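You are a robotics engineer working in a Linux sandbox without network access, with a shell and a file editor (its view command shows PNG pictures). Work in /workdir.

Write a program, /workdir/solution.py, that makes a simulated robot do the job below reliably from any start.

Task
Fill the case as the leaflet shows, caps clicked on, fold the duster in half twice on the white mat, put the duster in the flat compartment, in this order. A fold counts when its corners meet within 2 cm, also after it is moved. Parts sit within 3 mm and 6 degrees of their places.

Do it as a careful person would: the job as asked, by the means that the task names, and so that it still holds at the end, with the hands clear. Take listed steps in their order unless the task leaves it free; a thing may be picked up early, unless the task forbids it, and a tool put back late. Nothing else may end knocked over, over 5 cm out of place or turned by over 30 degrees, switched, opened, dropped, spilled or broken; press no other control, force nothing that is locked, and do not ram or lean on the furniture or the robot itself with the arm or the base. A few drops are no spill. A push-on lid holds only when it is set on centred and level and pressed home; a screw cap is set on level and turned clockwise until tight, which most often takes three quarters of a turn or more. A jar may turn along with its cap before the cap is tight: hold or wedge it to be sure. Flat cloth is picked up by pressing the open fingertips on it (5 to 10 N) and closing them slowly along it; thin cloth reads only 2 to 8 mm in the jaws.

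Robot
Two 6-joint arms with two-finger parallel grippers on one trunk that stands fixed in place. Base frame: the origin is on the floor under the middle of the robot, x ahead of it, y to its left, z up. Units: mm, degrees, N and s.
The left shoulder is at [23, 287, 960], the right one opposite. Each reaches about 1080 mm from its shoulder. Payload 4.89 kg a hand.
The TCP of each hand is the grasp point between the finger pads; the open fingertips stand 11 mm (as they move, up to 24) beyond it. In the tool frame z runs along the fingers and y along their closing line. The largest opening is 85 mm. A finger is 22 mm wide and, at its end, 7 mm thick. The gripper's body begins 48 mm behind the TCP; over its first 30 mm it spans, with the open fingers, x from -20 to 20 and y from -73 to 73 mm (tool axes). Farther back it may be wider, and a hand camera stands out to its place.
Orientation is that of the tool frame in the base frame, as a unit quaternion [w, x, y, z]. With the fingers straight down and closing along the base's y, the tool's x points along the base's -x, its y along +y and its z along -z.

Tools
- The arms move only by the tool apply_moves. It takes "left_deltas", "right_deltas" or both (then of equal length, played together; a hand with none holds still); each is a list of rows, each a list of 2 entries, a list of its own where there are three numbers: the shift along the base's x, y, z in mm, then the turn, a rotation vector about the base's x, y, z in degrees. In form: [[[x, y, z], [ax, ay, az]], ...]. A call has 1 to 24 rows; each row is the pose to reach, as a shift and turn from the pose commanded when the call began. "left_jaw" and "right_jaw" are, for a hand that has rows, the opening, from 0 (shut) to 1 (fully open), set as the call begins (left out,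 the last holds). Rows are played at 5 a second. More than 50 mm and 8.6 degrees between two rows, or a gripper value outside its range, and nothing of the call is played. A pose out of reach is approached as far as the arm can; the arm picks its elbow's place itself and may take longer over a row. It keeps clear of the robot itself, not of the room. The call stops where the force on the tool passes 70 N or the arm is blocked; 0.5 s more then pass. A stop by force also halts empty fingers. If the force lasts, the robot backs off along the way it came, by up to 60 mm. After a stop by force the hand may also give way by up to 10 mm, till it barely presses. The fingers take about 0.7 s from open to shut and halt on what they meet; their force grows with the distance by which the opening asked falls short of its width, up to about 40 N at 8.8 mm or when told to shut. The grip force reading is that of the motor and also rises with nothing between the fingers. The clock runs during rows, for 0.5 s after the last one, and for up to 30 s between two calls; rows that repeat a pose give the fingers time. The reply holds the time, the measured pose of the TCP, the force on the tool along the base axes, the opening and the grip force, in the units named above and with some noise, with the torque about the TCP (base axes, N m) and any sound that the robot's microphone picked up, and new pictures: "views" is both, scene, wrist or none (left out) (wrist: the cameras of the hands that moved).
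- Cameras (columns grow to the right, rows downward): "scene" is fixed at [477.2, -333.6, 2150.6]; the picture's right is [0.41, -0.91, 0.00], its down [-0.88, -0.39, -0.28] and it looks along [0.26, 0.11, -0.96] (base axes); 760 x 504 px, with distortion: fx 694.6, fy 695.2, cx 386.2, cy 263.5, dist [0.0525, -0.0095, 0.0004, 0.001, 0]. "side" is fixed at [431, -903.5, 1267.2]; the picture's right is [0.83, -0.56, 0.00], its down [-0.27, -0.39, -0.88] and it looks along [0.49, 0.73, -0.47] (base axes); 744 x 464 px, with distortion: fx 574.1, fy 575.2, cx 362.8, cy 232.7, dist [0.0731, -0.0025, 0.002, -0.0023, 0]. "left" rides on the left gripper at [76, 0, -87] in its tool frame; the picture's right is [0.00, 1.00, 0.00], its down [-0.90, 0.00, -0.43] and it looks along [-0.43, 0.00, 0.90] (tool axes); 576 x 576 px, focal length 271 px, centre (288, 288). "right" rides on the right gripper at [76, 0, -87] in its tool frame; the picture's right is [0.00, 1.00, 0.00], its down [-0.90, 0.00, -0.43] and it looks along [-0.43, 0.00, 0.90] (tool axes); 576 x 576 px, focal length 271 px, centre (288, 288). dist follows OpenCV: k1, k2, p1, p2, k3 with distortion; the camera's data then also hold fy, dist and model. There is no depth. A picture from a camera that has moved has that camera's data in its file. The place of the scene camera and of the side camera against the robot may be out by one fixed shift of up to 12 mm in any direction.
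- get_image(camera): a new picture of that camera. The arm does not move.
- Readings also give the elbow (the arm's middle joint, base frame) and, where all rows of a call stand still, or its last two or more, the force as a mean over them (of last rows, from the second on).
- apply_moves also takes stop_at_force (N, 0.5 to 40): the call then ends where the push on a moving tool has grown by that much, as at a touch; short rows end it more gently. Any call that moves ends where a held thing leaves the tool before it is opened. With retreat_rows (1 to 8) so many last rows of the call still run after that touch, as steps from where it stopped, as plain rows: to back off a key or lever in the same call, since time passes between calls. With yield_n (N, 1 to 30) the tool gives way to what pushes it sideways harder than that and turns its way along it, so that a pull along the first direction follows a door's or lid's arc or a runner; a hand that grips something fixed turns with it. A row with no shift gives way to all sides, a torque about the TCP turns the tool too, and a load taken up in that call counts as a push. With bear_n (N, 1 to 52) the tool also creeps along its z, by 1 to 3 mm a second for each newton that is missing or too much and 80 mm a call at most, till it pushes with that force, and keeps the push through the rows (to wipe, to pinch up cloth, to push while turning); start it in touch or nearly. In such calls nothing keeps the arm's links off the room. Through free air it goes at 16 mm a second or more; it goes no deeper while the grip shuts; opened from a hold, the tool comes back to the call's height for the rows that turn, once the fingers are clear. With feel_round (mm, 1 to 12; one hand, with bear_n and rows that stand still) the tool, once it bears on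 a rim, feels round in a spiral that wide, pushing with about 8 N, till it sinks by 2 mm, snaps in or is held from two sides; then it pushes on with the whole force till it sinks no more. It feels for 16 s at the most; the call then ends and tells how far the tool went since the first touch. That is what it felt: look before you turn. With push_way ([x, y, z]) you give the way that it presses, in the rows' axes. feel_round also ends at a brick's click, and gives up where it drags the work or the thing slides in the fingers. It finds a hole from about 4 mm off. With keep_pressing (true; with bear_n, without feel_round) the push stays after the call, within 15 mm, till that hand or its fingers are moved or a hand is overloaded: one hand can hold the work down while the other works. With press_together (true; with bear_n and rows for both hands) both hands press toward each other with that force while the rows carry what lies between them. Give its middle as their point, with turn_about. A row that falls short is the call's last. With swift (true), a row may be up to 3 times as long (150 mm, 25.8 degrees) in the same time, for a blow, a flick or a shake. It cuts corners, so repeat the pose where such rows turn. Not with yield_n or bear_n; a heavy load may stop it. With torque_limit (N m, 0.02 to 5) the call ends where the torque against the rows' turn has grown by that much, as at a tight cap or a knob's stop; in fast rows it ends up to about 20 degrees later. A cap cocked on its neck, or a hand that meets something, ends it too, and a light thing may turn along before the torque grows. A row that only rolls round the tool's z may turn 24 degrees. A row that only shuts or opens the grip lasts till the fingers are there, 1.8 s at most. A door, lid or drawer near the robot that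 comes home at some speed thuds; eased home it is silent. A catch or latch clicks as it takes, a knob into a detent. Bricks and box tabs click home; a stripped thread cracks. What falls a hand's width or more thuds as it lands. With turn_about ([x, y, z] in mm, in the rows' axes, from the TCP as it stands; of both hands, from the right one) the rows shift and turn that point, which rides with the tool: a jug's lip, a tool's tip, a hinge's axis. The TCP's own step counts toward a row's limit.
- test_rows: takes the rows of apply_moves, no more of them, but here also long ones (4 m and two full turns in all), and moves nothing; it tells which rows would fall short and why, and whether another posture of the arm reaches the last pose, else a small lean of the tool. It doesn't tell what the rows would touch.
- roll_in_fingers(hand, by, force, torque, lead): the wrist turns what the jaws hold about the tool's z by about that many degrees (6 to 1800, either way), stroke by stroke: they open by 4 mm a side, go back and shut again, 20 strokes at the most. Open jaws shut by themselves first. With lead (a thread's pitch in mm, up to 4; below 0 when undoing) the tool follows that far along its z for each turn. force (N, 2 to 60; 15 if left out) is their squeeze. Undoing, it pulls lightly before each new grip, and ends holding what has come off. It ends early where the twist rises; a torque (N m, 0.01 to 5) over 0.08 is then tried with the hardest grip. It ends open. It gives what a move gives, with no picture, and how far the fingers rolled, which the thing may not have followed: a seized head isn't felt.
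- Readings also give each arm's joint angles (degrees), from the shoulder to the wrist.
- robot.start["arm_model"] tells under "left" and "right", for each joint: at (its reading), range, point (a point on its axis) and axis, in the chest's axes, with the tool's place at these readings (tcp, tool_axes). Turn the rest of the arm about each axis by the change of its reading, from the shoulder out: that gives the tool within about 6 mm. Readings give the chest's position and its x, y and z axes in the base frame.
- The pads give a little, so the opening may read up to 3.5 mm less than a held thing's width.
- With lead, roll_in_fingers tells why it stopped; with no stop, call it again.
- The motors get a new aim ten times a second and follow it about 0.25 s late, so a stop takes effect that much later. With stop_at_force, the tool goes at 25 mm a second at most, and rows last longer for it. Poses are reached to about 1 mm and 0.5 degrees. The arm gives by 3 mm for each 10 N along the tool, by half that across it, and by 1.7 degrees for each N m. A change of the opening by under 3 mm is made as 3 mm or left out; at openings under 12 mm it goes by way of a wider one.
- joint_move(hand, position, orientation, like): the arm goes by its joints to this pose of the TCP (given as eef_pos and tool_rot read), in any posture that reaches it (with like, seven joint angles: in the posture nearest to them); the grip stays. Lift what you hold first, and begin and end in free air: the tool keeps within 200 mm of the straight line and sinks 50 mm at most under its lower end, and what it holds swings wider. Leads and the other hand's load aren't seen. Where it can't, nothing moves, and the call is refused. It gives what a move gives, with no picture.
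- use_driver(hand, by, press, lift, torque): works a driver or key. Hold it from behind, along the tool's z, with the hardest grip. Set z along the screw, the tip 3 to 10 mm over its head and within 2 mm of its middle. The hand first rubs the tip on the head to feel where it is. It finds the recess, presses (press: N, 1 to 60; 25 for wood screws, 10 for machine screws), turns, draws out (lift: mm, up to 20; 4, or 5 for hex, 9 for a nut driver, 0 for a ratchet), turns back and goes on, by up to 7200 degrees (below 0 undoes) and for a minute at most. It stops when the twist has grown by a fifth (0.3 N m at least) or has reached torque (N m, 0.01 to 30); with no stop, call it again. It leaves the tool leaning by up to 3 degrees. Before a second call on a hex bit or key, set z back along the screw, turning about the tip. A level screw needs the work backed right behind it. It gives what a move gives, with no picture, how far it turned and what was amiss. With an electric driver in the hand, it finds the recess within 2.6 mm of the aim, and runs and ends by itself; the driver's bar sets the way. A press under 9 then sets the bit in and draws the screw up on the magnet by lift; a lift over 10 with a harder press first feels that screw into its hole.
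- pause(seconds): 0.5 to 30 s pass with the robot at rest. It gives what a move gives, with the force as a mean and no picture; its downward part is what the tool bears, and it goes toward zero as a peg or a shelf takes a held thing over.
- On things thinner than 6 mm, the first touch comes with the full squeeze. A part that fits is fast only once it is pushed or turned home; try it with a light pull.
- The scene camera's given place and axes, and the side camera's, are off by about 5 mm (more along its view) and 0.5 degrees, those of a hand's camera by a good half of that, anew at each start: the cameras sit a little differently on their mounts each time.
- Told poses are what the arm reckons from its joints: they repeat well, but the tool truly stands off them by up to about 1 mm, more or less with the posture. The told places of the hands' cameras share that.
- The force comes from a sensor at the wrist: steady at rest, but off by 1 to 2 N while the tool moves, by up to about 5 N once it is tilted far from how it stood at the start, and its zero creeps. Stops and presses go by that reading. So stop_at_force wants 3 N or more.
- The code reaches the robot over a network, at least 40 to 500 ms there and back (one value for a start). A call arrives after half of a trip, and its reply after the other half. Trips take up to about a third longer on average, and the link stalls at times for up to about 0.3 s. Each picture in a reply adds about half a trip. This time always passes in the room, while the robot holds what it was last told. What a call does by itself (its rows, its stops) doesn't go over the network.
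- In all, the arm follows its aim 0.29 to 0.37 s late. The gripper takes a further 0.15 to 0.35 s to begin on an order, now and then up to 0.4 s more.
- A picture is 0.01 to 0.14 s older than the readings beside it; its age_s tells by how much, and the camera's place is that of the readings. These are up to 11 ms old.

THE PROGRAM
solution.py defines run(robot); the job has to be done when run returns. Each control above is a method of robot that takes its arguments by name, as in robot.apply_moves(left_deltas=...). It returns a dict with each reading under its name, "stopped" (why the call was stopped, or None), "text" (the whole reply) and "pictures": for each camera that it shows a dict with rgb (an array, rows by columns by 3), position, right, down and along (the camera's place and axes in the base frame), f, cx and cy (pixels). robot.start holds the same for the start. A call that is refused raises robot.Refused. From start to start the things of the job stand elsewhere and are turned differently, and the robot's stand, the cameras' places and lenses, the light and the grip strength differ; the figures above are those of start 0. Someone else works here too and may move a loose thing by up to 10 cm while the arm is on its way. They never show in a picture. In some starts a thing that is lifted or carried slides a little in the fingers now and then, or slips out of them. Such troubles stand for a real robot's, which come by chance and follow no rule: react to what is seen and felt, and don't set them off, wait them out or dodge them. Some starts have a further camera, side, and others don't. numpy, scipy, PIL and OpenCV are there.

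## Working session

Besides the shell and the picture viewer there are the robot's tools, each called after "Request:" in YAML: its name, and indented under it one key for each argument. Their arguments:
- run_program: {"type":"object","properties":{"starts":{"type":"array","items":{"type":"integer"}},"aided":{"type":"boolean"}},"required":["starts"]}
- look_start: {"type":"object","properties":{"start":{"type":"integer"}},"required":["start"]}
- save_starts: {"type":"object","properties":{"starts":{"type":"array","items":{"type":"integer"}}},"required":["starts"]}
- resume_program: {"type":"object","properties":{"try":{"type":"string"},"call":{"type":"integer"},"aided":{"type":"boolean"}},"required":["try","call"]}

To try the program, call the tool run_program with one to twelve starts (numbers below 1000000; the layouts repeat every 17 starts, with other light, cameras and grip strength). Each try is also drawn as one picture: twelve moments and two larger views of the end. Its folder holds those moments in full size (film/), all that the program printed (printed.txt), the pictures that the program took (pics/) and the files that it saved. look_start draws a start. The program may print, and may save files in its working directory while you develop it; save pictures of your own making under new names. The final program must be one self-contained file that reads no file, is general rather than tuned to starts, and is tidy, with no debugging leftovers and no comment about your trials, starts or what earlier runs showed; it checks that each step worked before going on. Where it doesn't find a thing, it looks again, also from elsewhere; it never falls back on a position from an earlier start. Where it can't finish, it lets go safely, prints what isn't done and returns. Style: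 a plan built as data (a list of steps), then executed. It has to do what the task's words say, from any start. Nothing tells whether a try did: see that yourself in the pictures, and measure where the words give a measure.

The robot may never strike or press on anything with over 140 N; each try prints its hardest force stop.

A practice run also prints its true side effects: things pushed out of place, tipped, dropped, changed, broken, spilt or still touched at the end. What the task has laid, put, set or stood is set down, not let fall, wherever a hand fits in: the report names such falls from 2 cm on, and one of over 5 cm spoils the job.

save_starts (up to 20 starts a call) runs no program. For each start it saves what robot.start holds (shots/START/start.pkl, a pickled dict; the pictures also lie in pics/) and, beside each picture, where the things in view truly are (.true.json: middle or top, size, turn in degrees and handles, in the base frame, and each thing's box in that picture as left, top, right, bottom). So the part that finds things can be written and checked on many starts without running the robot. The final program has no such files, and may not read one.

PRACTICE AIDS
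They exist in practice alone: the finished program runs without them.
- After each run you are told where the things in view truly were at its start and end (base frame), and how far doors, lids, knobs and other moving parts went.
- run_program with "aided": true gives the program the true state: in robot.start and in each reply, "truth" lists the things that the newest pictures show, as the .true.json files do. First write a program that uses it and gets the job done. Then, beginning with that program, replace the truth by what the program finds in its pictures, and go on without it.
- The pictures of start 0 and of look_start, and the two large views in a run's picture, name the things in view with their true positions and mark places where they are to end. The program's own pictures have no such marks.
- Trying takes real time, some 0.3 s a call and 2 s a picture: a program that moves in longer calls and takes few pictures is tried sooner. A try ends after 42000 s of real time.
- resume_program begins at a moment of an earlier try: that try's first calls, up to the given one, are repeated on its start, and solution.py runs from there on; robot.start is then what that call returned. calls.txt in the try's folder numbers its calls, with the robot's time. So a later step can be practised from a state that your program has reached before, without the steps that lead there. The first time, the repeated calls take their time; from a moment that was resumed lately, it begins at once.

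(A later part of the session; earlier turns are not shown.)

Request:
resume_program:
  try: "runs/011_start7"
  call: 35
  aided: true

```text
start 7: the program ran to its end; ended at 125 s after 21 calls; force stops 0; side effects: none; picture: runs/015_start7/film.png
truly, at the start (base frame, mm): eyepiece case middle [709.0, -2.0, 752.0], turned -93.0 degrees; red eyepiece middle [578.0, -431.0, 771.0], turned -46.0 degrees; yellow eyepiece middle [900.0, -232.0, 771.0], turned -87.0 degrees; blue eyepiece middle [811.0, -212.0, 771.0], turned 148.0 degrees; brass extender tube middle [688.0, -175.0, 779.0], turned 11.0 degrees; lens fluid bottle middle [812.0, -154.0, 780.0], turned -113.0 degrees; orange dust blower middle [907.0, -316.0, 791.0], turned 166.0 degrees; white eye cap middle [583.0, -185.0, 747.0], turned 90.0 degrees; white eye cap middle [777.0, -416.0, 747.0], turned -135.0 degrees; white eye cap middle [788.0, -336.0, 747.0], turned -101.0 degrees; green tube cap middle [595.0, -265.0, 747.0], turned 113.0 degrees; teal bottle cap middle [718.0, -356.0, 747.0], turned -63.0 degrees; duster middle [613.0, 290.0, 762.0], its own corners [[596.0, 371.0, 743.0], [623.0, 298.0, 742.0], [664.0, 176.0, 743.0], [575.0, 270.0, 742.0]], 20% lying open; white mat top [690.0, 300.0, 742.0], turned -90.0 degrees; flat compartment top [643.0, 2.0, 745.0], turned -93.0 degrees
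truly, at the end (base frame, mm): eyepiece case middle [710.0, -17.0, 752.0], turned -90.0 degrees; red eyepiece middle [578.0, -431.0, 771.0], turned -46.0 degrees; yellow eyepiece middle [900.0, -232.0, 771.0], turned -87.0 degrees; blue eyepiece middle [811.0, -212.0, 771.0], turned 148.0 degrees; brass extender tube middle [688.0, -175.0, 779.0], turned 11.0 degrees; lens fluid bottle middle [812.0, -154.0, 780.0], turned -113.0 degrees; orange dust blower middle [907.0, -316.0, 791.0], turned 166.0 degrees; white eye cap middle [583.0, -185.0, 747.0], turned 90.0 degrees; white eye cap middle [777.0, -416.0, 747.0], turned -135.0 degrees; white eye cap middle [788.0, -336.0, 747.0], turned -101.0 degrees; green tube cap middle [595.0, -265.0, 747.0], turned 113.0 degrees; teal bottle cap middle [718.0, -356.0, 747.0], turned -63.0 degrees; duster middle [623.0, 257.0, 744.0], its own corners [[715.0, 98.0, 741.0], [481.0, 177.0, 741.0], [536.0, 422.0, 743.0], [790.0, 341.0, 743.0]], 96% lying open; white mat top [690.0, 300.0, 742.0], turned -90.0 degrees; flat compartment top [644.0, -17.0, 745.0], turned -90.0 degrees
```

Request:
resume_program:
  try: "runs/011_start7"
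  call: 35
  aided: true

```text
start 7: the program ran to its end; ended at 119 s after 19 calls; force stops 0; side effects: none; picture: runs/016_start7/film.png
truly, at the start (base frame, mm): eyepiece case middle [709.0, -2.0, 752.0], turned -93.0 degrees; red eyepiece middle [578.0, -431.0, 771.0], turned -46.0 degrees; yellow eyepiece middle [900.0, -232.0, 771.0], turned -87.0 degrees; blue eyepiece middle [811.0, -212.0, 771.0], turned 148.0 degrees; brass extender tube middle [688.0, -175.0, 779.0], turned 11.0 degrees; lens fluid bottle middle [812.0, -154.0, 780.0], turned -113.0 degrees; orange dust blower middle [907.0, -316.0, 791.0], turned 166.0 degrees; white eye cap middle [583.0, -185.0, 747.0], turned 90.0 degrees; white eye cap middle [777.0, -416.0, 747.0], turned -135.0 degrees; white eye cap middle [788.0, -336.0, 747.0], turned -101.0 degrees; green tube cap middle [595.0, -265.0, 747.0], turned 113.0 degrees; teal bottle cap middle [718.0, -356.0, 747.0], turned -63.0 degrees; duster middle [613.0, 290.0, 762.0], its own corners [[596.0, 371.0, 743.0], [623.0, 298.0, 742.0], [664.0, 176.0, 743.0], [575.0, 270.0, 742.0]], 20% lying open; white mat top [690.0, 300.0, 742.0], turned -90.0 degrees; flat compartment top [643.0, 2.0, 745.0], turned -93.0 degrees
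truly, at the end (base frame, mm): eyepiece case middle [709.0, -2.0, 752.0], turned -93.0 degrees; red eyepiece middle [578.0, -431.0, 771.0], turned -46.0 degrees; yellow eyepiece middle [900.0, -232.0, 771.0], turned -87.0 degrees; blue eyepiece middle [811.0, -212.0, 771.0], turned 148.0 degrees; brass extender tube middle [688.0, -175.0, 779.0], turned 11.0 degrees; lens fluid bottle middle [812.0, -154.0, 780.0], turned -113.0 degrees; orange dust blower middle [907.0, -316.0, 791.0], turned 166.0 degrees; white eye cap middle [583.0, -185.0, 747.0], turned 90.0 degrees; white eye cap middle [777.0, -416.0, 747.0], turned -135.0 degrees; white eye cap middle [788.0, -336.0, 747.0], turned -101.0 degrees; green tube cap middle [595.0, -265.0, 747.0], turned 113.0 degrees; teal bottle cap middle [718.0, -356.0, 747.0], turned -63.0 degrees; duster middle [673.0, 224.0, 748.0], its own corners [[808.0, 142.0, 747.0], [541.0, 159.0, 743.0], [615.0, 259.0, 744.0], [692.0, 298.0, 746.0]], 48% lying open; white mat top [690.0, 300.0, 742.0], turned -90.0 degrees; flat compartment top [643.0, 2.0, 745.0], turned -93.0 degrees
```

```bash
cd /workdir && ls runs | tail -20 && wc -l src/*.py exp/*.py
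```

```text
005_start7
006_start2
007_start14
007_start2
007_start7
008_start0
008_start1
008_start14
009_start17
009_start3
009_start31
010_start3
011_start14
011_start2
011_start7
012_start7
013_start7
014_start7
015_start7
016_start7
  121 src/a_base.py
  225 src/b_rig.py
   76 src/c_set.py
  170 src/d_vision.py
  332 src/e_bench.py
  140 src/f_outline.py
  214 src/g_duster.py
   36 src/z_plan.py
   79 exp/dev.py
   17 exp/e1.py
   17 exp/e2.py
   17 exp/e3.py
   14 exp/e4.py
   79 exp/lib0.py
   63 exp/x_case1.py
    9 exp/x_case2.py
   53 exp/x_fold.py
   38 exp/x_pinch.py
   24 exp/x_reach.py
    4 exp/x_spread.py
 1728 total
```

```bash
cd /workdir && for r in 014 015 016; do echo == $r; grep -E 'FOLD1|FOLD2|dragged|g[0-9]|variant' runs/${r}_start7/log.txt | cut -c1-260; done
```

```text
== 014
#1 t=82 r=8 xpinch  l[805.2 398.4 801.6] F[0 0 1] g44.9/0 [[799,135,744],[543,164,743],[541,423,743],[811,403,743]] 0.95 
#2 t=83 r=12 xpinch  l[805.5 397.2 765.7] F[0 0 1] g44.9/0 [[799,135,744],[543,164,743],[541,423,743],[811,403,743]] 0.95 
#3 t=84 r=20 xpinch  l[806.  397.5 764.2] F[-1  1 10] g45.1/1 [[799,135,744],[543,164,743],[541,423,743],[811,403,743]] 0.95 
#4 t=86 r=40 xpinch  l[804.9 395.7 766.4] F[-3 -4  8] g1.9/37 [[807,140,744],[543,164,743],[553,429,743],[805,397,743]] 0.97 
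#5 t=89 r=66 xpinch  r[797.9 144.4 802.1] F[0 0 1] g43.9/0 [[808,141,744],[543,165,743],[553,429,743],[805,398,743]] 0.97 
#6 t=90 r=78 xpinch  r[797.  143.5 768. ] F[0 0 0] g43.9/0 [[808,141,744],[543,165,743],[553,429,743],[805,398,743]] 0.97 
#7 t=92 r=98 xpinch  r[796.6 144.  765.9] F[-2 -1  9] g44.4/2 [[808,141,744],[543,165,743],[553,429,743],[805,398,743]] 0.97 
#8 t=93 r=118 xpinch  r[796.3 146.1 767.8] F[-2  4  8] g0.0/30 [[804,153,745],[553,157,743],[563,418,743],[805,397,743]] 0.95 
dragged [[10.0, -7.0], [5.0, 18.0], [-6.0, -6.0], [22.0, -5.0]]
#9 t=95 r=136 xfold  l[786.3 397.8 797.6] F[0 0 0] g1.9/38 r[779.4 148.3 795.1] F[0 0 1] g0.0/30 [[819,152,749],[553,157,743],[563,418,743],[786,399,774]] 0.92 STOP 4 (right hand): the held thing left the tool
#10 t=96 r=146 xfold  l[786.6 397.6 797.2] F[0 0 0] g24.0/0 r[779.6 148.2 795.1] F[0 0 0] g24.0/0 [[819,152,749],[553,157,743],[563,418,743],[798,401,742]] 0.93 
#11 t=102 r=170 xfold  l[558.4 438.1 769.2] F[0 0 0] g24.0/0 r[529.  140.7 769. ] F[0 0 0] g24.0/0 [[774,118,750],[516,133,742],[525,396,743],[789,379,743]] 0.98 
#12 t=103 r=179 xfold  l[558.5 438.2 829.1] F[0 0 0] g24.0/0 r[529.4 140.1 828.3] F[0 0 0] g24.0/0 [[762,108,747],[509,128,796],[513,386,741],[779,371,743]] 0.97 
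FOLD1 [266, -15, 2] [253, -20, -49]
#13 t=106 r=192 park  r[629.5 -98.8 972.8] F[0 0 0] g24.0/0 [[761,107,747],[507,123,741],[511,384,741],[778,370,743]] 0.97 
#14 t=109 r=198 look  l[ 725.4  299.3 1043.1] F[0 0 0] g24.0/0 [[761,107,747],[507,123,741],[511,384,741],[778,370,743]] 0.97 
#16 t=112 r=207 xpinch  l[630.3 366.3 800.4] F[0 0 0] g46.1/0 [[761,107,747],[507,123,741],[511,384,741],[778,370,743]] 0.97 
#17 t=113 r=209 xpinch  l[630.3 366.1 768.4] F[0 0 0] g46.1/0 [[761,107,747],[507,123,741],[511,384,741],[778,370,743]] 0.97 
#18 t=114 r=215 xpinch  l[630.5 367.  764. ] F[-3  1  9] g46.3/2 [[761,107,747],[507,123,741],[511,384,741],[778,370,743]] 0.97 
#19 t=116 r=231 xpinch  l[631.1 366.7 766.6] F[0 1 7] g1.7/38 [[760,108,746],[506,124,742],[521,391,743],[775,372,743]] 0.95 
dragged [-1.  1.]
#20 t=119 r=265 xfold  l[616.9 139.1 774.4] F[0 0 0] g1.7/38 [[760,108,746],[506,125,742],[556,228,776],[671,260,743]] 0.48 
#21 t=121 r=278 xfold  l[616.9 139.3 774.5] F[0 0 0] g24.5/0 [[760,108,746],[506,125,742],[563,233,780],[671,260,743]] 0.48 
#22 t=123 r=293 xfold  l[615.8  91.1 773.6] F[0 4 3] g26.4/0 [[760,108,746],[506,124,742],[522,132,745],[661,252,743]] 0.47 
#23 t=124 r=298 xfold  l[615.4  89.6 831.8] F[0 0 0] g24.5/0 [[760,108,746],[506,125,742],[522,132,745],[661,252,743]] 0.47 
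FOLD2 [139, 120, -2] [254, -17, 4] [-99, 144, -3] [16, 7, 3]
#24 t=126 r=303 look  l[ 724.9  300.9 1043.6] F[0 0 0] g24.5/0 [[760,108,746],[506,125,742],[522,132,745],[661,252,743]] 0.47 
== 015
#1 t=83 r=7 xpinch  l[808.9 391.6 801.1] F[0 0 0] g44.9/0 r[798.3 151.6 802.3] F[0 0 0] g43.9/0 [[799,135,744],[543,164,743],[541,423,743],[811,403,743]] 0.95 
#2 t=84 r=10 xpinch  l[808.4 391.5 766.8] F[0 0 0] g44.9/0 r[798.  152.1 768.2] F[0 0 0] g43.9/0 [[799,135,744],[543,164,743],[541,423,743],[811,403,743]] 0.95 
#3 t=85 r=16 xpinch  l[808.9 391.5 764.1] F[-1  0  9] g45.1/1 r[797.4 151.6 765.8] F[-1  0  9] g44.4/2 [[799,135,744],[543,164,743],[541,423,743],[811,403,743]] 0.95 
#4 t=87 r=32 xpinch  l[808.7 391.6 766.2] F[-2  0  8] g0.0/30 r[797.  152.7 768.1] F[-3  1  8] g0.0/30 [[797,142,742],[546,160,743],[552,420,743],[817,401,742]] 0.95 
dragged [[3.0, -4.0], [-2.0, 7.0], [6.0, -2.0], [11.0, -3.0]]
#5 t=88 r=40 xfold  l[801.7 392.1 779.5] F[0 0 0] g0.0/30 r[791.4 154.7 776.7] F[0 0 1] g0.0/31 [[803,143,743],[546,160,743],[552,420,743],[820,398,743]] 0.95 right hand out of reach, approached as far as the arm can: row 1 (row 1: joint 3 at its end (1 is at 
#6 t=90 r=47 xfold  l[801.7 392.2 779.4] F[0 0 0] g24.0/0 r[791.4 154.5 776.2] F[0 0 0] g24.0/0 [[804,143,743],[546,160,743],[552,420,743],[820,398,743]] 0.95 
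#7 t=96 r=78 xfold  l[536.7 414.1 768.9] F[0 0 0] g24.0/0 r[509.7 169.6 768.9] F[0 0 0] g24.0/0 [[731,99,742],[474,174,740],[547,427,743],[805,348,743]] 0.99 
#8 t=97 r=86 xfold  l[536.6 414.  828.8] F[0 0 0] g24.0/0 r[509.8 169.4 828.7] F[0 0 0] g24.0/0 [[720,100,741],[482,164,782],[535,422,743],[795,341,743]] 0.95 
FOLD1 [260, -81, 0] [238, -64, -41]
#9 t=101 r=98 park  r[629.3 -98.8 971.8] F[0 0 0] g24.0/0 [[716,100,741],[481,174,741],[530,418,743],[791,338,743]] 0.97 
#10 t=105 r=107 look  l[ 724.6  300.9 1043.3] F[0 0 0] g24.0/0 [[716,100,741],[481,174,741],[530,418,743],[791,338,743]] 0.97 
#12 t=108 r=114 xpinch  l[598.5 396.5 800.7] F[0 0 1] g46.1/0 [[716,100,741],[481,174,741],[530,418,743],[791,338,743]] 0.97 
#13 t=109 r=118 xpinch  l[598.9 395.5 767. ] F[0 0 0] g46.1/0 [[716,100,741],[481,174,741],[530,418,743],[791,338,743]] 0.97 
#14 t=110 r=123 xpinch  l[599.1 396.  763.8] F[ 0  2 10] g46.8/2 [[716,100,741],[481,174,741],[530,418,743],[791,338,743]] 0.97 
#15 t=112 r=136 xpinch  l[598.3 395.4 766.8] F[0 0 2] g0.0/29 [[716,101,741],[481,177,741],[536,422,743],[790,341,743]] 0.95 
dragged [0. 2.]
#16 t=116 r=149 xfold  l[551.1 143.7 774.8] F[0 0 0] g0.0/29 [[716,101,741],[481,177,741],[536,422,743],[790,341,743]] 0.96 
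#17 t=118 r=155 xfold  l[551.1 143.9 774.9] F[0 0 1] g24.0/0 [[716,101,741],[481,177,741],[536,422,743],[790,341,743]] 0.96 
#18 t=120 r=163 xfold  l[542.1  95.6 772.8] F[-2  4  3] g24.7/0 [[715,98,741],[481,177,741],[536,422,743],[790,341,743]] 0.96 
#19 t=121 r=165 xfold  l[541.8  94.7 831.2] F[0 0 0] g24.0/0 [[715,98,741],[481,177,741],[536,422,743],[790,341,743]] 0.96 
FOLD2 [254, -81, 0] [234, -79, 0] [75, 243, 2] [55, 245, 2]
#20 t=124 r=172 look  l[ 726.   299.1 1043.6] F[0 0 0] g24.0/0 [[715,98,741],[481,177,741],[536,422,743],[790,341,743]] 0.96 
== 016
#1 t=83 r=6 xpinch  l[809.  391.4 801.1] F[0 0 0] g44.9/0 r[798.  151.3 802.5] F[0 0 0] g43.9/0 [[799,135,744],[543,164,743],[541,423,743],[811,403,743]] 0.95 
#2 t=84 r=9 xpinch  l[808.2 391.3 766.8] F[0 0 1] g44.9/0 r[798.  152.1 767.5] F[0 0 1] g43.9/0 [[799,135,744],[543,164,743],[541,423,743],[811,403,743]] 0.95 
#3 t=85 r=15 xpinch  l[808.7 391.3 764.2] F[-1  0 10] g45.1/1 r[797.7 151.8 765.9] F[-1  0  8] g44.4/2 [[799,135,744],[543,164,743],[541,423,743],[811,403,743]] 0.95 
#4 t=88 r=29 xpinch  l[808.8 391.9 766.4] F[-1  0  8] g0.0/30 r[797.5 153.1 768. ] F[-4  1  8] g0.0/31 [[798,142,742],[547,160,743],[553,420,743],[817,401,742]] 0.94 
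dragged [[4.0, -4.0], [-1.0, 7.0], [6.0, -2.0], [12.0, -3.0]]
#5 t=92 r=45 xfold  l[573.1 410.5 765.3] F[1 0 0] g0.0/30 r[547.3 166.3 765.2] F[0 1 1] g0.0/30 [[810,138,745],[544,156,742],[553,420,743],[820,399,743]] 0.96 
#6 t=93 r=55 xfold  l[572.9 410.5 765.9] F[1 1 3] g24.7/0 r[547.5 166.5 766.1] F[1 1 2] g24.7/0 [[810,138,745],[540,156,742],[549,419,743],[820,399,743]] 0.96 
#7 t=94 r=61 xfold  l[573.1 410.9 825.2] F[1 1 0] g24.0/0 r[547.4 165.7 825.1] F[0 1 0] g24.0/0 [[810,138,745],[540,157,743],[550,420,743],[820,399,743]] 0.96 
FOLD1 [270, -21, 0] [270, -19, 2]
#8 t=98 r=68 park  r[ 630.1 -100.1  972.8] F[0 0 0] g24.0/0 [[810,138,745],[540,157,743],[550,420,743],[820,399,743]] 0.96 
#9 t=102 r=76 look  l[ 724.7  299.9 1043.3] F[1 1 0] g24.0/0 [[810,138,745],[540,157,743],[550,420,743],[820,399,743]] 0.96 
#11 t=104 r=83 xpinch  l[668.3 400.8 800.8] F[0 0 1] g46.1/0 [[810,138,745],[540,157,743],[550,420,743],[820,399,743]] 0.96 
#12 t=105 r=86 xpinch  l[667.7 400.4 767.7] F[0 0 0] g46.1/0 [[810,138,745],[540,157,743],[550,420,743],[820,399,743]] 0.96 
#13 t=107 r=93 xpinch  l[667.7 400.8 763.6] F[-3  2 11] g46.8/2 [[810,138,745],[540,157,743],[550,420,743],[820,399,743]] 0.96 
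#14 t=109 r=114 xpinch  l[669.  398.7 766.3] F[ 1 -4  7] g1.9/38 [[808,141,746],[541,159,743],[565,426,743],[817,402,743]] 0.93 
dragged [-0.5  2.5]
#15 t=112 r=161 xfold  l[660.4 164.  769.9] F[ 2  0 -1] g1.9/38 [[808,142,747],[541,159,743],[625,254,745],[692,298,746]] 0.48 
#16 t=114 r=184 xfold  l[660.5 164.1 770.4] F[2 1 0] g24.0/0 [[808,142,747],[541,159,743],[615,258,745],[692,298,746]] 0.48 
#17 t=115 r=192 xfold  l[660.6 163.9 830. ] F[ 1  0 -1] g24.0/0 [[808,142,747],[541,159,743],[615,259,744],[692,298,746]] 0.48 
FOLD2 [77, 39, 2] [267, -17, 4] [-116, 156, -1] [74, 100, 1]
#18 t=118 r=199 look  l[ 725.3  300.  1043.5] F[0 0 0] g24.0/0 [[808,142,747],[541,159,743],[615,259,744],[692,298,746]] 0.48 
```

```bash
cd /workdir && cat src/a_base.py src/b_rig.py
```

```text
"""Fill the eyepiece case, click the caps on, fold the duster twice and put it away."""
import itertools
from dataclasses import dataclass

import cv2
import numpy as np
from scipy.optimize import least_squares
from scipy.spatial.transform import Rotation

LEFT, RIGHT = "left", "right"
HANDS = (LEFT, RIGHT)
UP = np.array([0.0, 0.0, 1.0])
JAW_MAX = 85.0
CAMERA = np.array([76.0, 0.0, -87.0])  # hand camera in the tool frame
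TIP = 24.0  # how far the shut fingertips stand beyond the TCP


class Trouble(Exception):
    """A step cannot be finished."""


# ---------------------------------------------------------------- geometry

def vec(*values):
    return np.array(values, float)


def at(xy, z):
    return vec(xy[0], xy[1], z)


def norm(v):
    return float(np.linalg.norm(v))


def unit(v):
    return np.asarray(v, float) / max(norm(v), 1e-9)


def heading(angle):
    return vec(np.cos(np.radians(angle)), np.sin(np.radians(angle)))


def bearing(v):
    return float(np.degrees(np.arctan2(v[1], v[0])))


def wrap(angle, period=360.0):
    return (angle + period / 2) % period - period / 2


def ramp(x, zero, one):
    return np.clip((x - zero) / (one - zero), 0, 1)


def cross2(a, b):
    return a[..., 0] * b[..., 1] - a[..., 1] * b[..., 0]


def turn(axis, angle):
    return Rotation.from_euler(axis, angle, degrees=True)


def tool(yaw=0.0, lean=0.0):
    """Fingers down, closing across the bearing `yaw`, their tips leaning towards it by `lean`."""
    return turn("z", yaw) * turn("y", -lean) * Rotation.from_quat([0, 1, 0, 0])


# ---------------------------------------------------------------- arm

class Arm:
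    """Reach of one arm, from the robot's own arm model."""

    def __init__(self, model, chest):
        points = np.array(model["point"], float)
        axes = np.array(model["axis"], float)
        tcp = np.array(model["tcp"], float)
        along = np.array(model["tool_axes"], float)[2]
        flat = lambda v: v - axes[1] * (v @ axes[1])
        self.base = points[0] + chest
        self.upper = norm(flat(points[3] - points[1]))
        self.fore = norm(flat(points[4] - points[3]))
        self.hand = float((tcp - points[5]) @ along)
        wrist = tcp - self.hand * along
        self.knuckle = norm(wrist - points[5])
        self.offset = float((wrist - points[0]) @ axes[1])

    def plane(self, position, rotation):
        """Bearing of the arm's plane and the distance from the shoulder to the forearm's end."""
        along = rotation.apply(UP)
        wrist = position - self.hand * along - self.base
        radius = max(norm(wrist[:2]), abs(self.offset) + 1)
        azimuth = bearing(wrist) - np.degrees(np.arcsin(self.offset / radius))
        normal = at(heading(azimuth + 90), 0)
        end = wrist - self.offset * normal - self.knuckle * unit(np.cross(along, normal))
        return azimuth, norm(end)

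    def slack(self, position, rotation):
        """Millimetres that the arm has to spare at this pose, before it is stretched out or meets its shoulder."""
        wrist = position - self.hand * rotation.apply(UP) - self.base
        return min(self.upper + self.fore - self.plane(position, rotation)[1],
                   norm(wrist[:2]) - 280 + 0.8 * max(wrist[2] - 72, 0))

    def radial(self, position):
        return bearing(np.asarray(position)[:2] - self.base[:2])

    def eased(self, position, rotation, slack=18.0):
        """The rotation, leaned outwards or inwards no more than it takes to reach the position."""
        axis = at(heading(self.radial(position) - 90), 0)
        outwards = 1 if norm(position[:2] - self.base[:2]) > 500 else -1
        for lean in outwards * np.arange(0, 62, 2):
            leaned = Rotation.from_rotvec(axis * lean, degrees=True) * rotation
            if self.slack(position, leaned) >= slack:
                break
        return leaned

    def twist(self, position, rotation):
        """Turn of the last wrist joint, 0 with the camera towards the shoulder."""
        normal = at(heading(self.plane(position, rotation)[0] + 90), 0)
        local = rotation.inv().apply(normal)
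        return float(np.degrees(np.arctan2(-local[0], local[1])))


# ---------------------------------------------------------------- cameras

class View:
    """One picture with the camera's place and lens."""

    def __init__(self, picture, mount=None, jaws_open=False):
        self.rgb = np.ascontiguousarray(picture["rgb"])
        self.free = np.ones(self.rgb.shape[:2], np.uint8)  # where the picture shows the room
        if mount is not None:
            self.free[318:] = 0
            self.free[318:440, 212:364] = jaws_open
        self.told_position = np.array(picture["position"], float)
        told = np.column_stack([picture[k] for k in ("right", "down", "along")])
        self.told_axes = Rotation.from_matrix(told).as_matrix()
        self.focal = vec(picture["f"], picture.get("fy", picture["f"]))
        self.centre = vec(picture["cx"], picture["cy"]) - 0.5
        self.dist = np.array(picture.get("dist", np.zeros(5)), float)
        self.correct(np.zeros(6) if mount is None else mount)

    def correct(self, mount):
        """Apply a shift (mm) and a turn (degrees) of the camera, both in its own axes."""
        self.position = self.told_position + self.told_axes @ mount[:3]
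        self.axes = self.told_axes @ Rotation.from_rotvec(mount[3:], degrees=True).as_matrix()

    def project(self, points):
        local = (np.asarray(points, float) - self.position) @ self.axes
        depth = np.maximum(local[..., 2], 1.0)
        x, y = np.clip(local[..., 0] / depth, -2, 2), np.clip(local[..., 1] / depth, -2, 2)
        k1, k2, p1, p2, k3 = self.dist
        r2 = x * x + y * y
        gain = 1 + r2 * (k1 + r2 * (k2 + r2 * k3))
        bent = np.stack([x * gain + 2 * p1 * x * y + p2 * (r2 + 2 * x * x),
                         y * gain + 2 * p2 * x * y + p1 * (r2 + 2 * y * y)], -1)
        return bent * self.focal + self.centre

    def on_plane(self, pixels, z):
        """Where the rays through the pixels meet the height z."""
        pixels = np.asarray(pixels, float)
        scaled = ((pixels - self.centre) / self.focal).reshape(-1, 1, 2)
        ideal = cv2.undistortPoints(scaled, np.eye(3), self.dist).reshape(pixels.shape)
        rays = np.concatenate([ideal, np.ones_like(ideal[..., :1])], -1) @ self.axes.T
        return self.position + rays * ((z - self.position[2]) / rays[..., 2])[..., None]

    def sees(self, pixels):
        """Whether pixels lie in the picture and are not known to be hidden."""
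        inside = ((pixels >= 2) & (pixels < vec(*self.free.shape[::-1]) - 3)).all(-1)
        return inside & (self.sample(pixels, self.free) > 0)

    def hide(self, points):
        """Take what lies behind a solid, given by points round it, for unseen."""
        cv2.fillConvexPoly(self.free, cv2.convexHull(self.project(points).round().astype(np.int32)), 0)

    def sample(self, pixels, image=None):
        image = self.rgb if image is None else image
        grid = np.asarray(pixels, np.float32)
        flat = grid.reshape(-1, grid.shape[-2] if grid.ndim > 1 else 1, 2)
        values = cv2.remap(image, flat, None, cv2.INTER_LINEAR, borderMode=cv2.BORDER_REPLICATE)
        return values.reshape(grid.shape[:-1] + image.shape[2:])


class Plan:
    """A picture redrawn as a ground plan at one height; columns run along x, rows along y."""

    def __init__(self, view, middle, half, z, scale=1.0):
        self.view, self.scale = view, scale
        self.origin = np.asarray(middle[:2], float) - half
        xs, ys = (np.arange(0, 2 * h, scale) for h in np.broadcast_to(half, 2))
        x, y = np.meshgrid(xs + self.origin[0], ys + self.origin[1])
        self.pixels = view.project(np.stack([x, y, np.full_like(x, z)], -1))
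        self.seen = view.sees(self.pixels)

    def of(self, image):
        """An image that is aligned with the picture, redrawn; zero where the picture shows nothing."""
        values = self.view.sample(self.pixels, image.astype(np.float32))
        values[~self.seen] = 0
        return values

    @property
    def rgb(self):
        return self.of(self.view.rgb)

    def ring_mean(self, image, inner, outer):
        """For each cell, the mean of the redrawn image over a ring (mm) round it."""
        reach = np.arange(-np.ceil(outer / self.scale), np.ceil(outer / self.scale) + 1) * self.scale
        radius = np.hypot(*np.meshgrid(reach, reach))
        soft = self.scale / 2
        kernel = ramp(radius, outer + soft, outer - soft) * (ramp(radius, inner - soft, inner + soft) if inner else 1)
        return cv2.filter2D(self.of(image), -1, kernel / kernel.sum(), borderType=cv2.BORDER_CONSTANT)

    def peaks(self, score, least, apart, count):
        """(score, place) of the best cells, at least `apart` mm from each other."""
        score, found = score.astype(np.float32), []
        while len(found) < count:
            _, best, _, cell = cv2.minMaxLoc(score)
            if best < least:
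                break
            found.append((best, self.place(cell)))
            cv2.circle(score, cell, int(apart / self.scale), 0, -1)
        return found

    def place(self, cells):
        return self.origin + np.asarray(cells, float) * self.scale

    def places(self):
        return self.place(np.stack(np.indices(self.seen.shape)[::-1], -1))

    def cell(self, places):
        return (np.asarray(places, float)[..., :2] - self.origin) / self.scale


# ---------------------------------------------------------------- motion

class Rig:
    """The robot's controls, with absolute poses and the latest readings."""

    def __init__(self, robot):
        self.robot = robot
        self.reading = robot.start
        chest = np.array(robot.start["chest position"], float)
        self.arms = {hand: Arm(robot.start["arm_model"][hand], chest) for hand in HANDS}
        self.mounts = {hand: np.zeros(6) for hand in HANDS}
        self.snaps = 0

    def position(self, hand):
        return np.array(self.reading[hand + "_eef_pos"], float)

    def rotation(self, hand):
        w, x, y, z = self.reading[hand + "_tool_rot"]
        return Rotation.from_quat([x, y, z, w])

    def force(self, hand):
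        return np.array(self.reading[hand + "_contact_force"], float)

    def gap(self, hand):
        return float(self.reading[hand + "_finger_gap"])

    def call(self, control, **arguments):
        reply = getattr(self.robot, control)(**arguments)
        if LEFT + "_eef_pos" in reply:
            self.reading = reply
        self.snaps += any(sound in str(reply.get("heard")) for sound in ("snap", "click"))
        return reply

    def view(self, camera):
        reply = self.call("get_image", camera=camera)
        return View(reply["pictures"][camera], self.mounts.get(camera), camera in HANDS and self.gap(camera) > 80)

    def turning(self, hand, start, end):
        """Rotation along a leg as a function of its fraction, never through the wrist's stop."""
        first, last = (self.arms[hand].twist(*pose) for pose in (start, end))
        roll = first - last if abs(first - last) > 130 else 0.0
        rest = (end[1] * turn("z", -roll) * start[1].inv()).as_rotvec()
        angle = abs(roll) + np.degrees(norm(rest))
        return angle, lambda f: Rotation.from_rotvec(rest * f) * start[1] * turn("z", roll * f)

    def move(self, paths, jaw=None, step=46.0, spin=8.0, dwell=0, **options):
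        """Take each hand through its list of (position, rotation); None keeps either as it is.

        Returns why the robot stopped early, or None.
        """
        rows = {hand: [] for hand in paths}
        now = {hand: (self.position(hand), self.rotation(hand)) for hand in paths}
        for leg in zip(*paths.values()):
            ends = {hand: (now[hand][0] if p is None else np.asarray(p, float),
                           now[hand][1] if r is None else r) for hand, (p, r) in zip(paths, leg)}
            turns = {hand: self.turning(hand, now[hand], ends[hand]) for hand in paths}
            count = max(max(norm(ends[h][0] - now[h][0]) / step, turns[h][0] / spin) for h in paths)
            count = max(1, int(np.ceil(count - 1e-6)))
            for hand in paths:
                shift = ends[hand][0] - now[hand][0]
                rows[hand] += [(now[hand][0] + shift * i / count, turns[hand][1](i / count))
                               for i in range(1, count + 1)]
            now = ends
        for poses in rows.values():
            poses += poses[-1:] * dwell
        total = len(next(iter(rows.values())))
        size = int(np.ceil(total / np.ceil(total / 24)))
        origins = {hand: (self.position(hand), self.rotation(hand)) for hand in paths}
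        for first in range(0, total, size):
            arguments = dict(options)
            for hand, poses in rows.items():
                p0, r0 = poses[first - 1] if first else origins[hand]
                arguments[hand + "_deltas"] = [
                    [(p - p0).tolist(), (r * r0.inv()).as_rotvec(degrees=True).tolist()]
                    for p, r in poses[first:first + size]]
                opening = jaw.get(hand) if isinstance(jaw, dict) else jaw
                if opening is not None:
                    arguments[hand + "_jaw"] = float(np.clip(opening / JAW_MAX, 0, 1))
            stopped = self.call("apply_moves", **arguments)["stopped"]
            if stopped:
                return stopped
        return None

    def go(self, hand, position=None, rotation=None, **options):
        return self.move({hand: [(position, rotation)]}, **options)

    def shift(self, hands, by, **options):
        return self.move({hand: [(self.position(hand) + by, None)] for hand in hands}, **options)

    def stay(self, hands, **options):
        return self.move({hand: [(None, None)] for hand in hands}, **options)

    def travel(self, goals, level, **options):
        """Go to each hand's (position, rotation), sideways only at or above the height `level`."""
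        paths = {}
        for hand, (position, rotation) in goals.items():
            arm, here, held = self.arms[hand], self.position(hand), self.rotation(hand)
            rise, above = at(here, max(here[2], level)), at(position, max(position[2], level))
            paths[hand] = [(rise, arm.eased(rise, held, 8)), (above, arm.eased(above, rotation, 8)),
                           (position, rotation)]
        stands = {hand: [self.position(hand)] + [p for p, _ in path] for hand, path in paths.items()}
        legs = [i for i in range(3) if i == 1 or any(norm(s[i + 1] - s[i]) > 1 for s in stands.values())]
        return self.move({hand: [path[i] for i in legs] for hand, path in paths.items()}, **options)

    def viewpoint(self, hand, target, distance, yaw, lean=0.0):
        """Tool pose that has the target in the middle of the free part of the hand's picture."""
        ray = turn("y", -6).apply(UP)
        for extra in range(0, 45, 3):
            rotation = tool(yaw, lean + extra)
            position = target - rotation.apply(CAMERA + ray * distance)
            if self.arms[hand].slack(position, rotation) > 15:
                break
        return position, rotation
```

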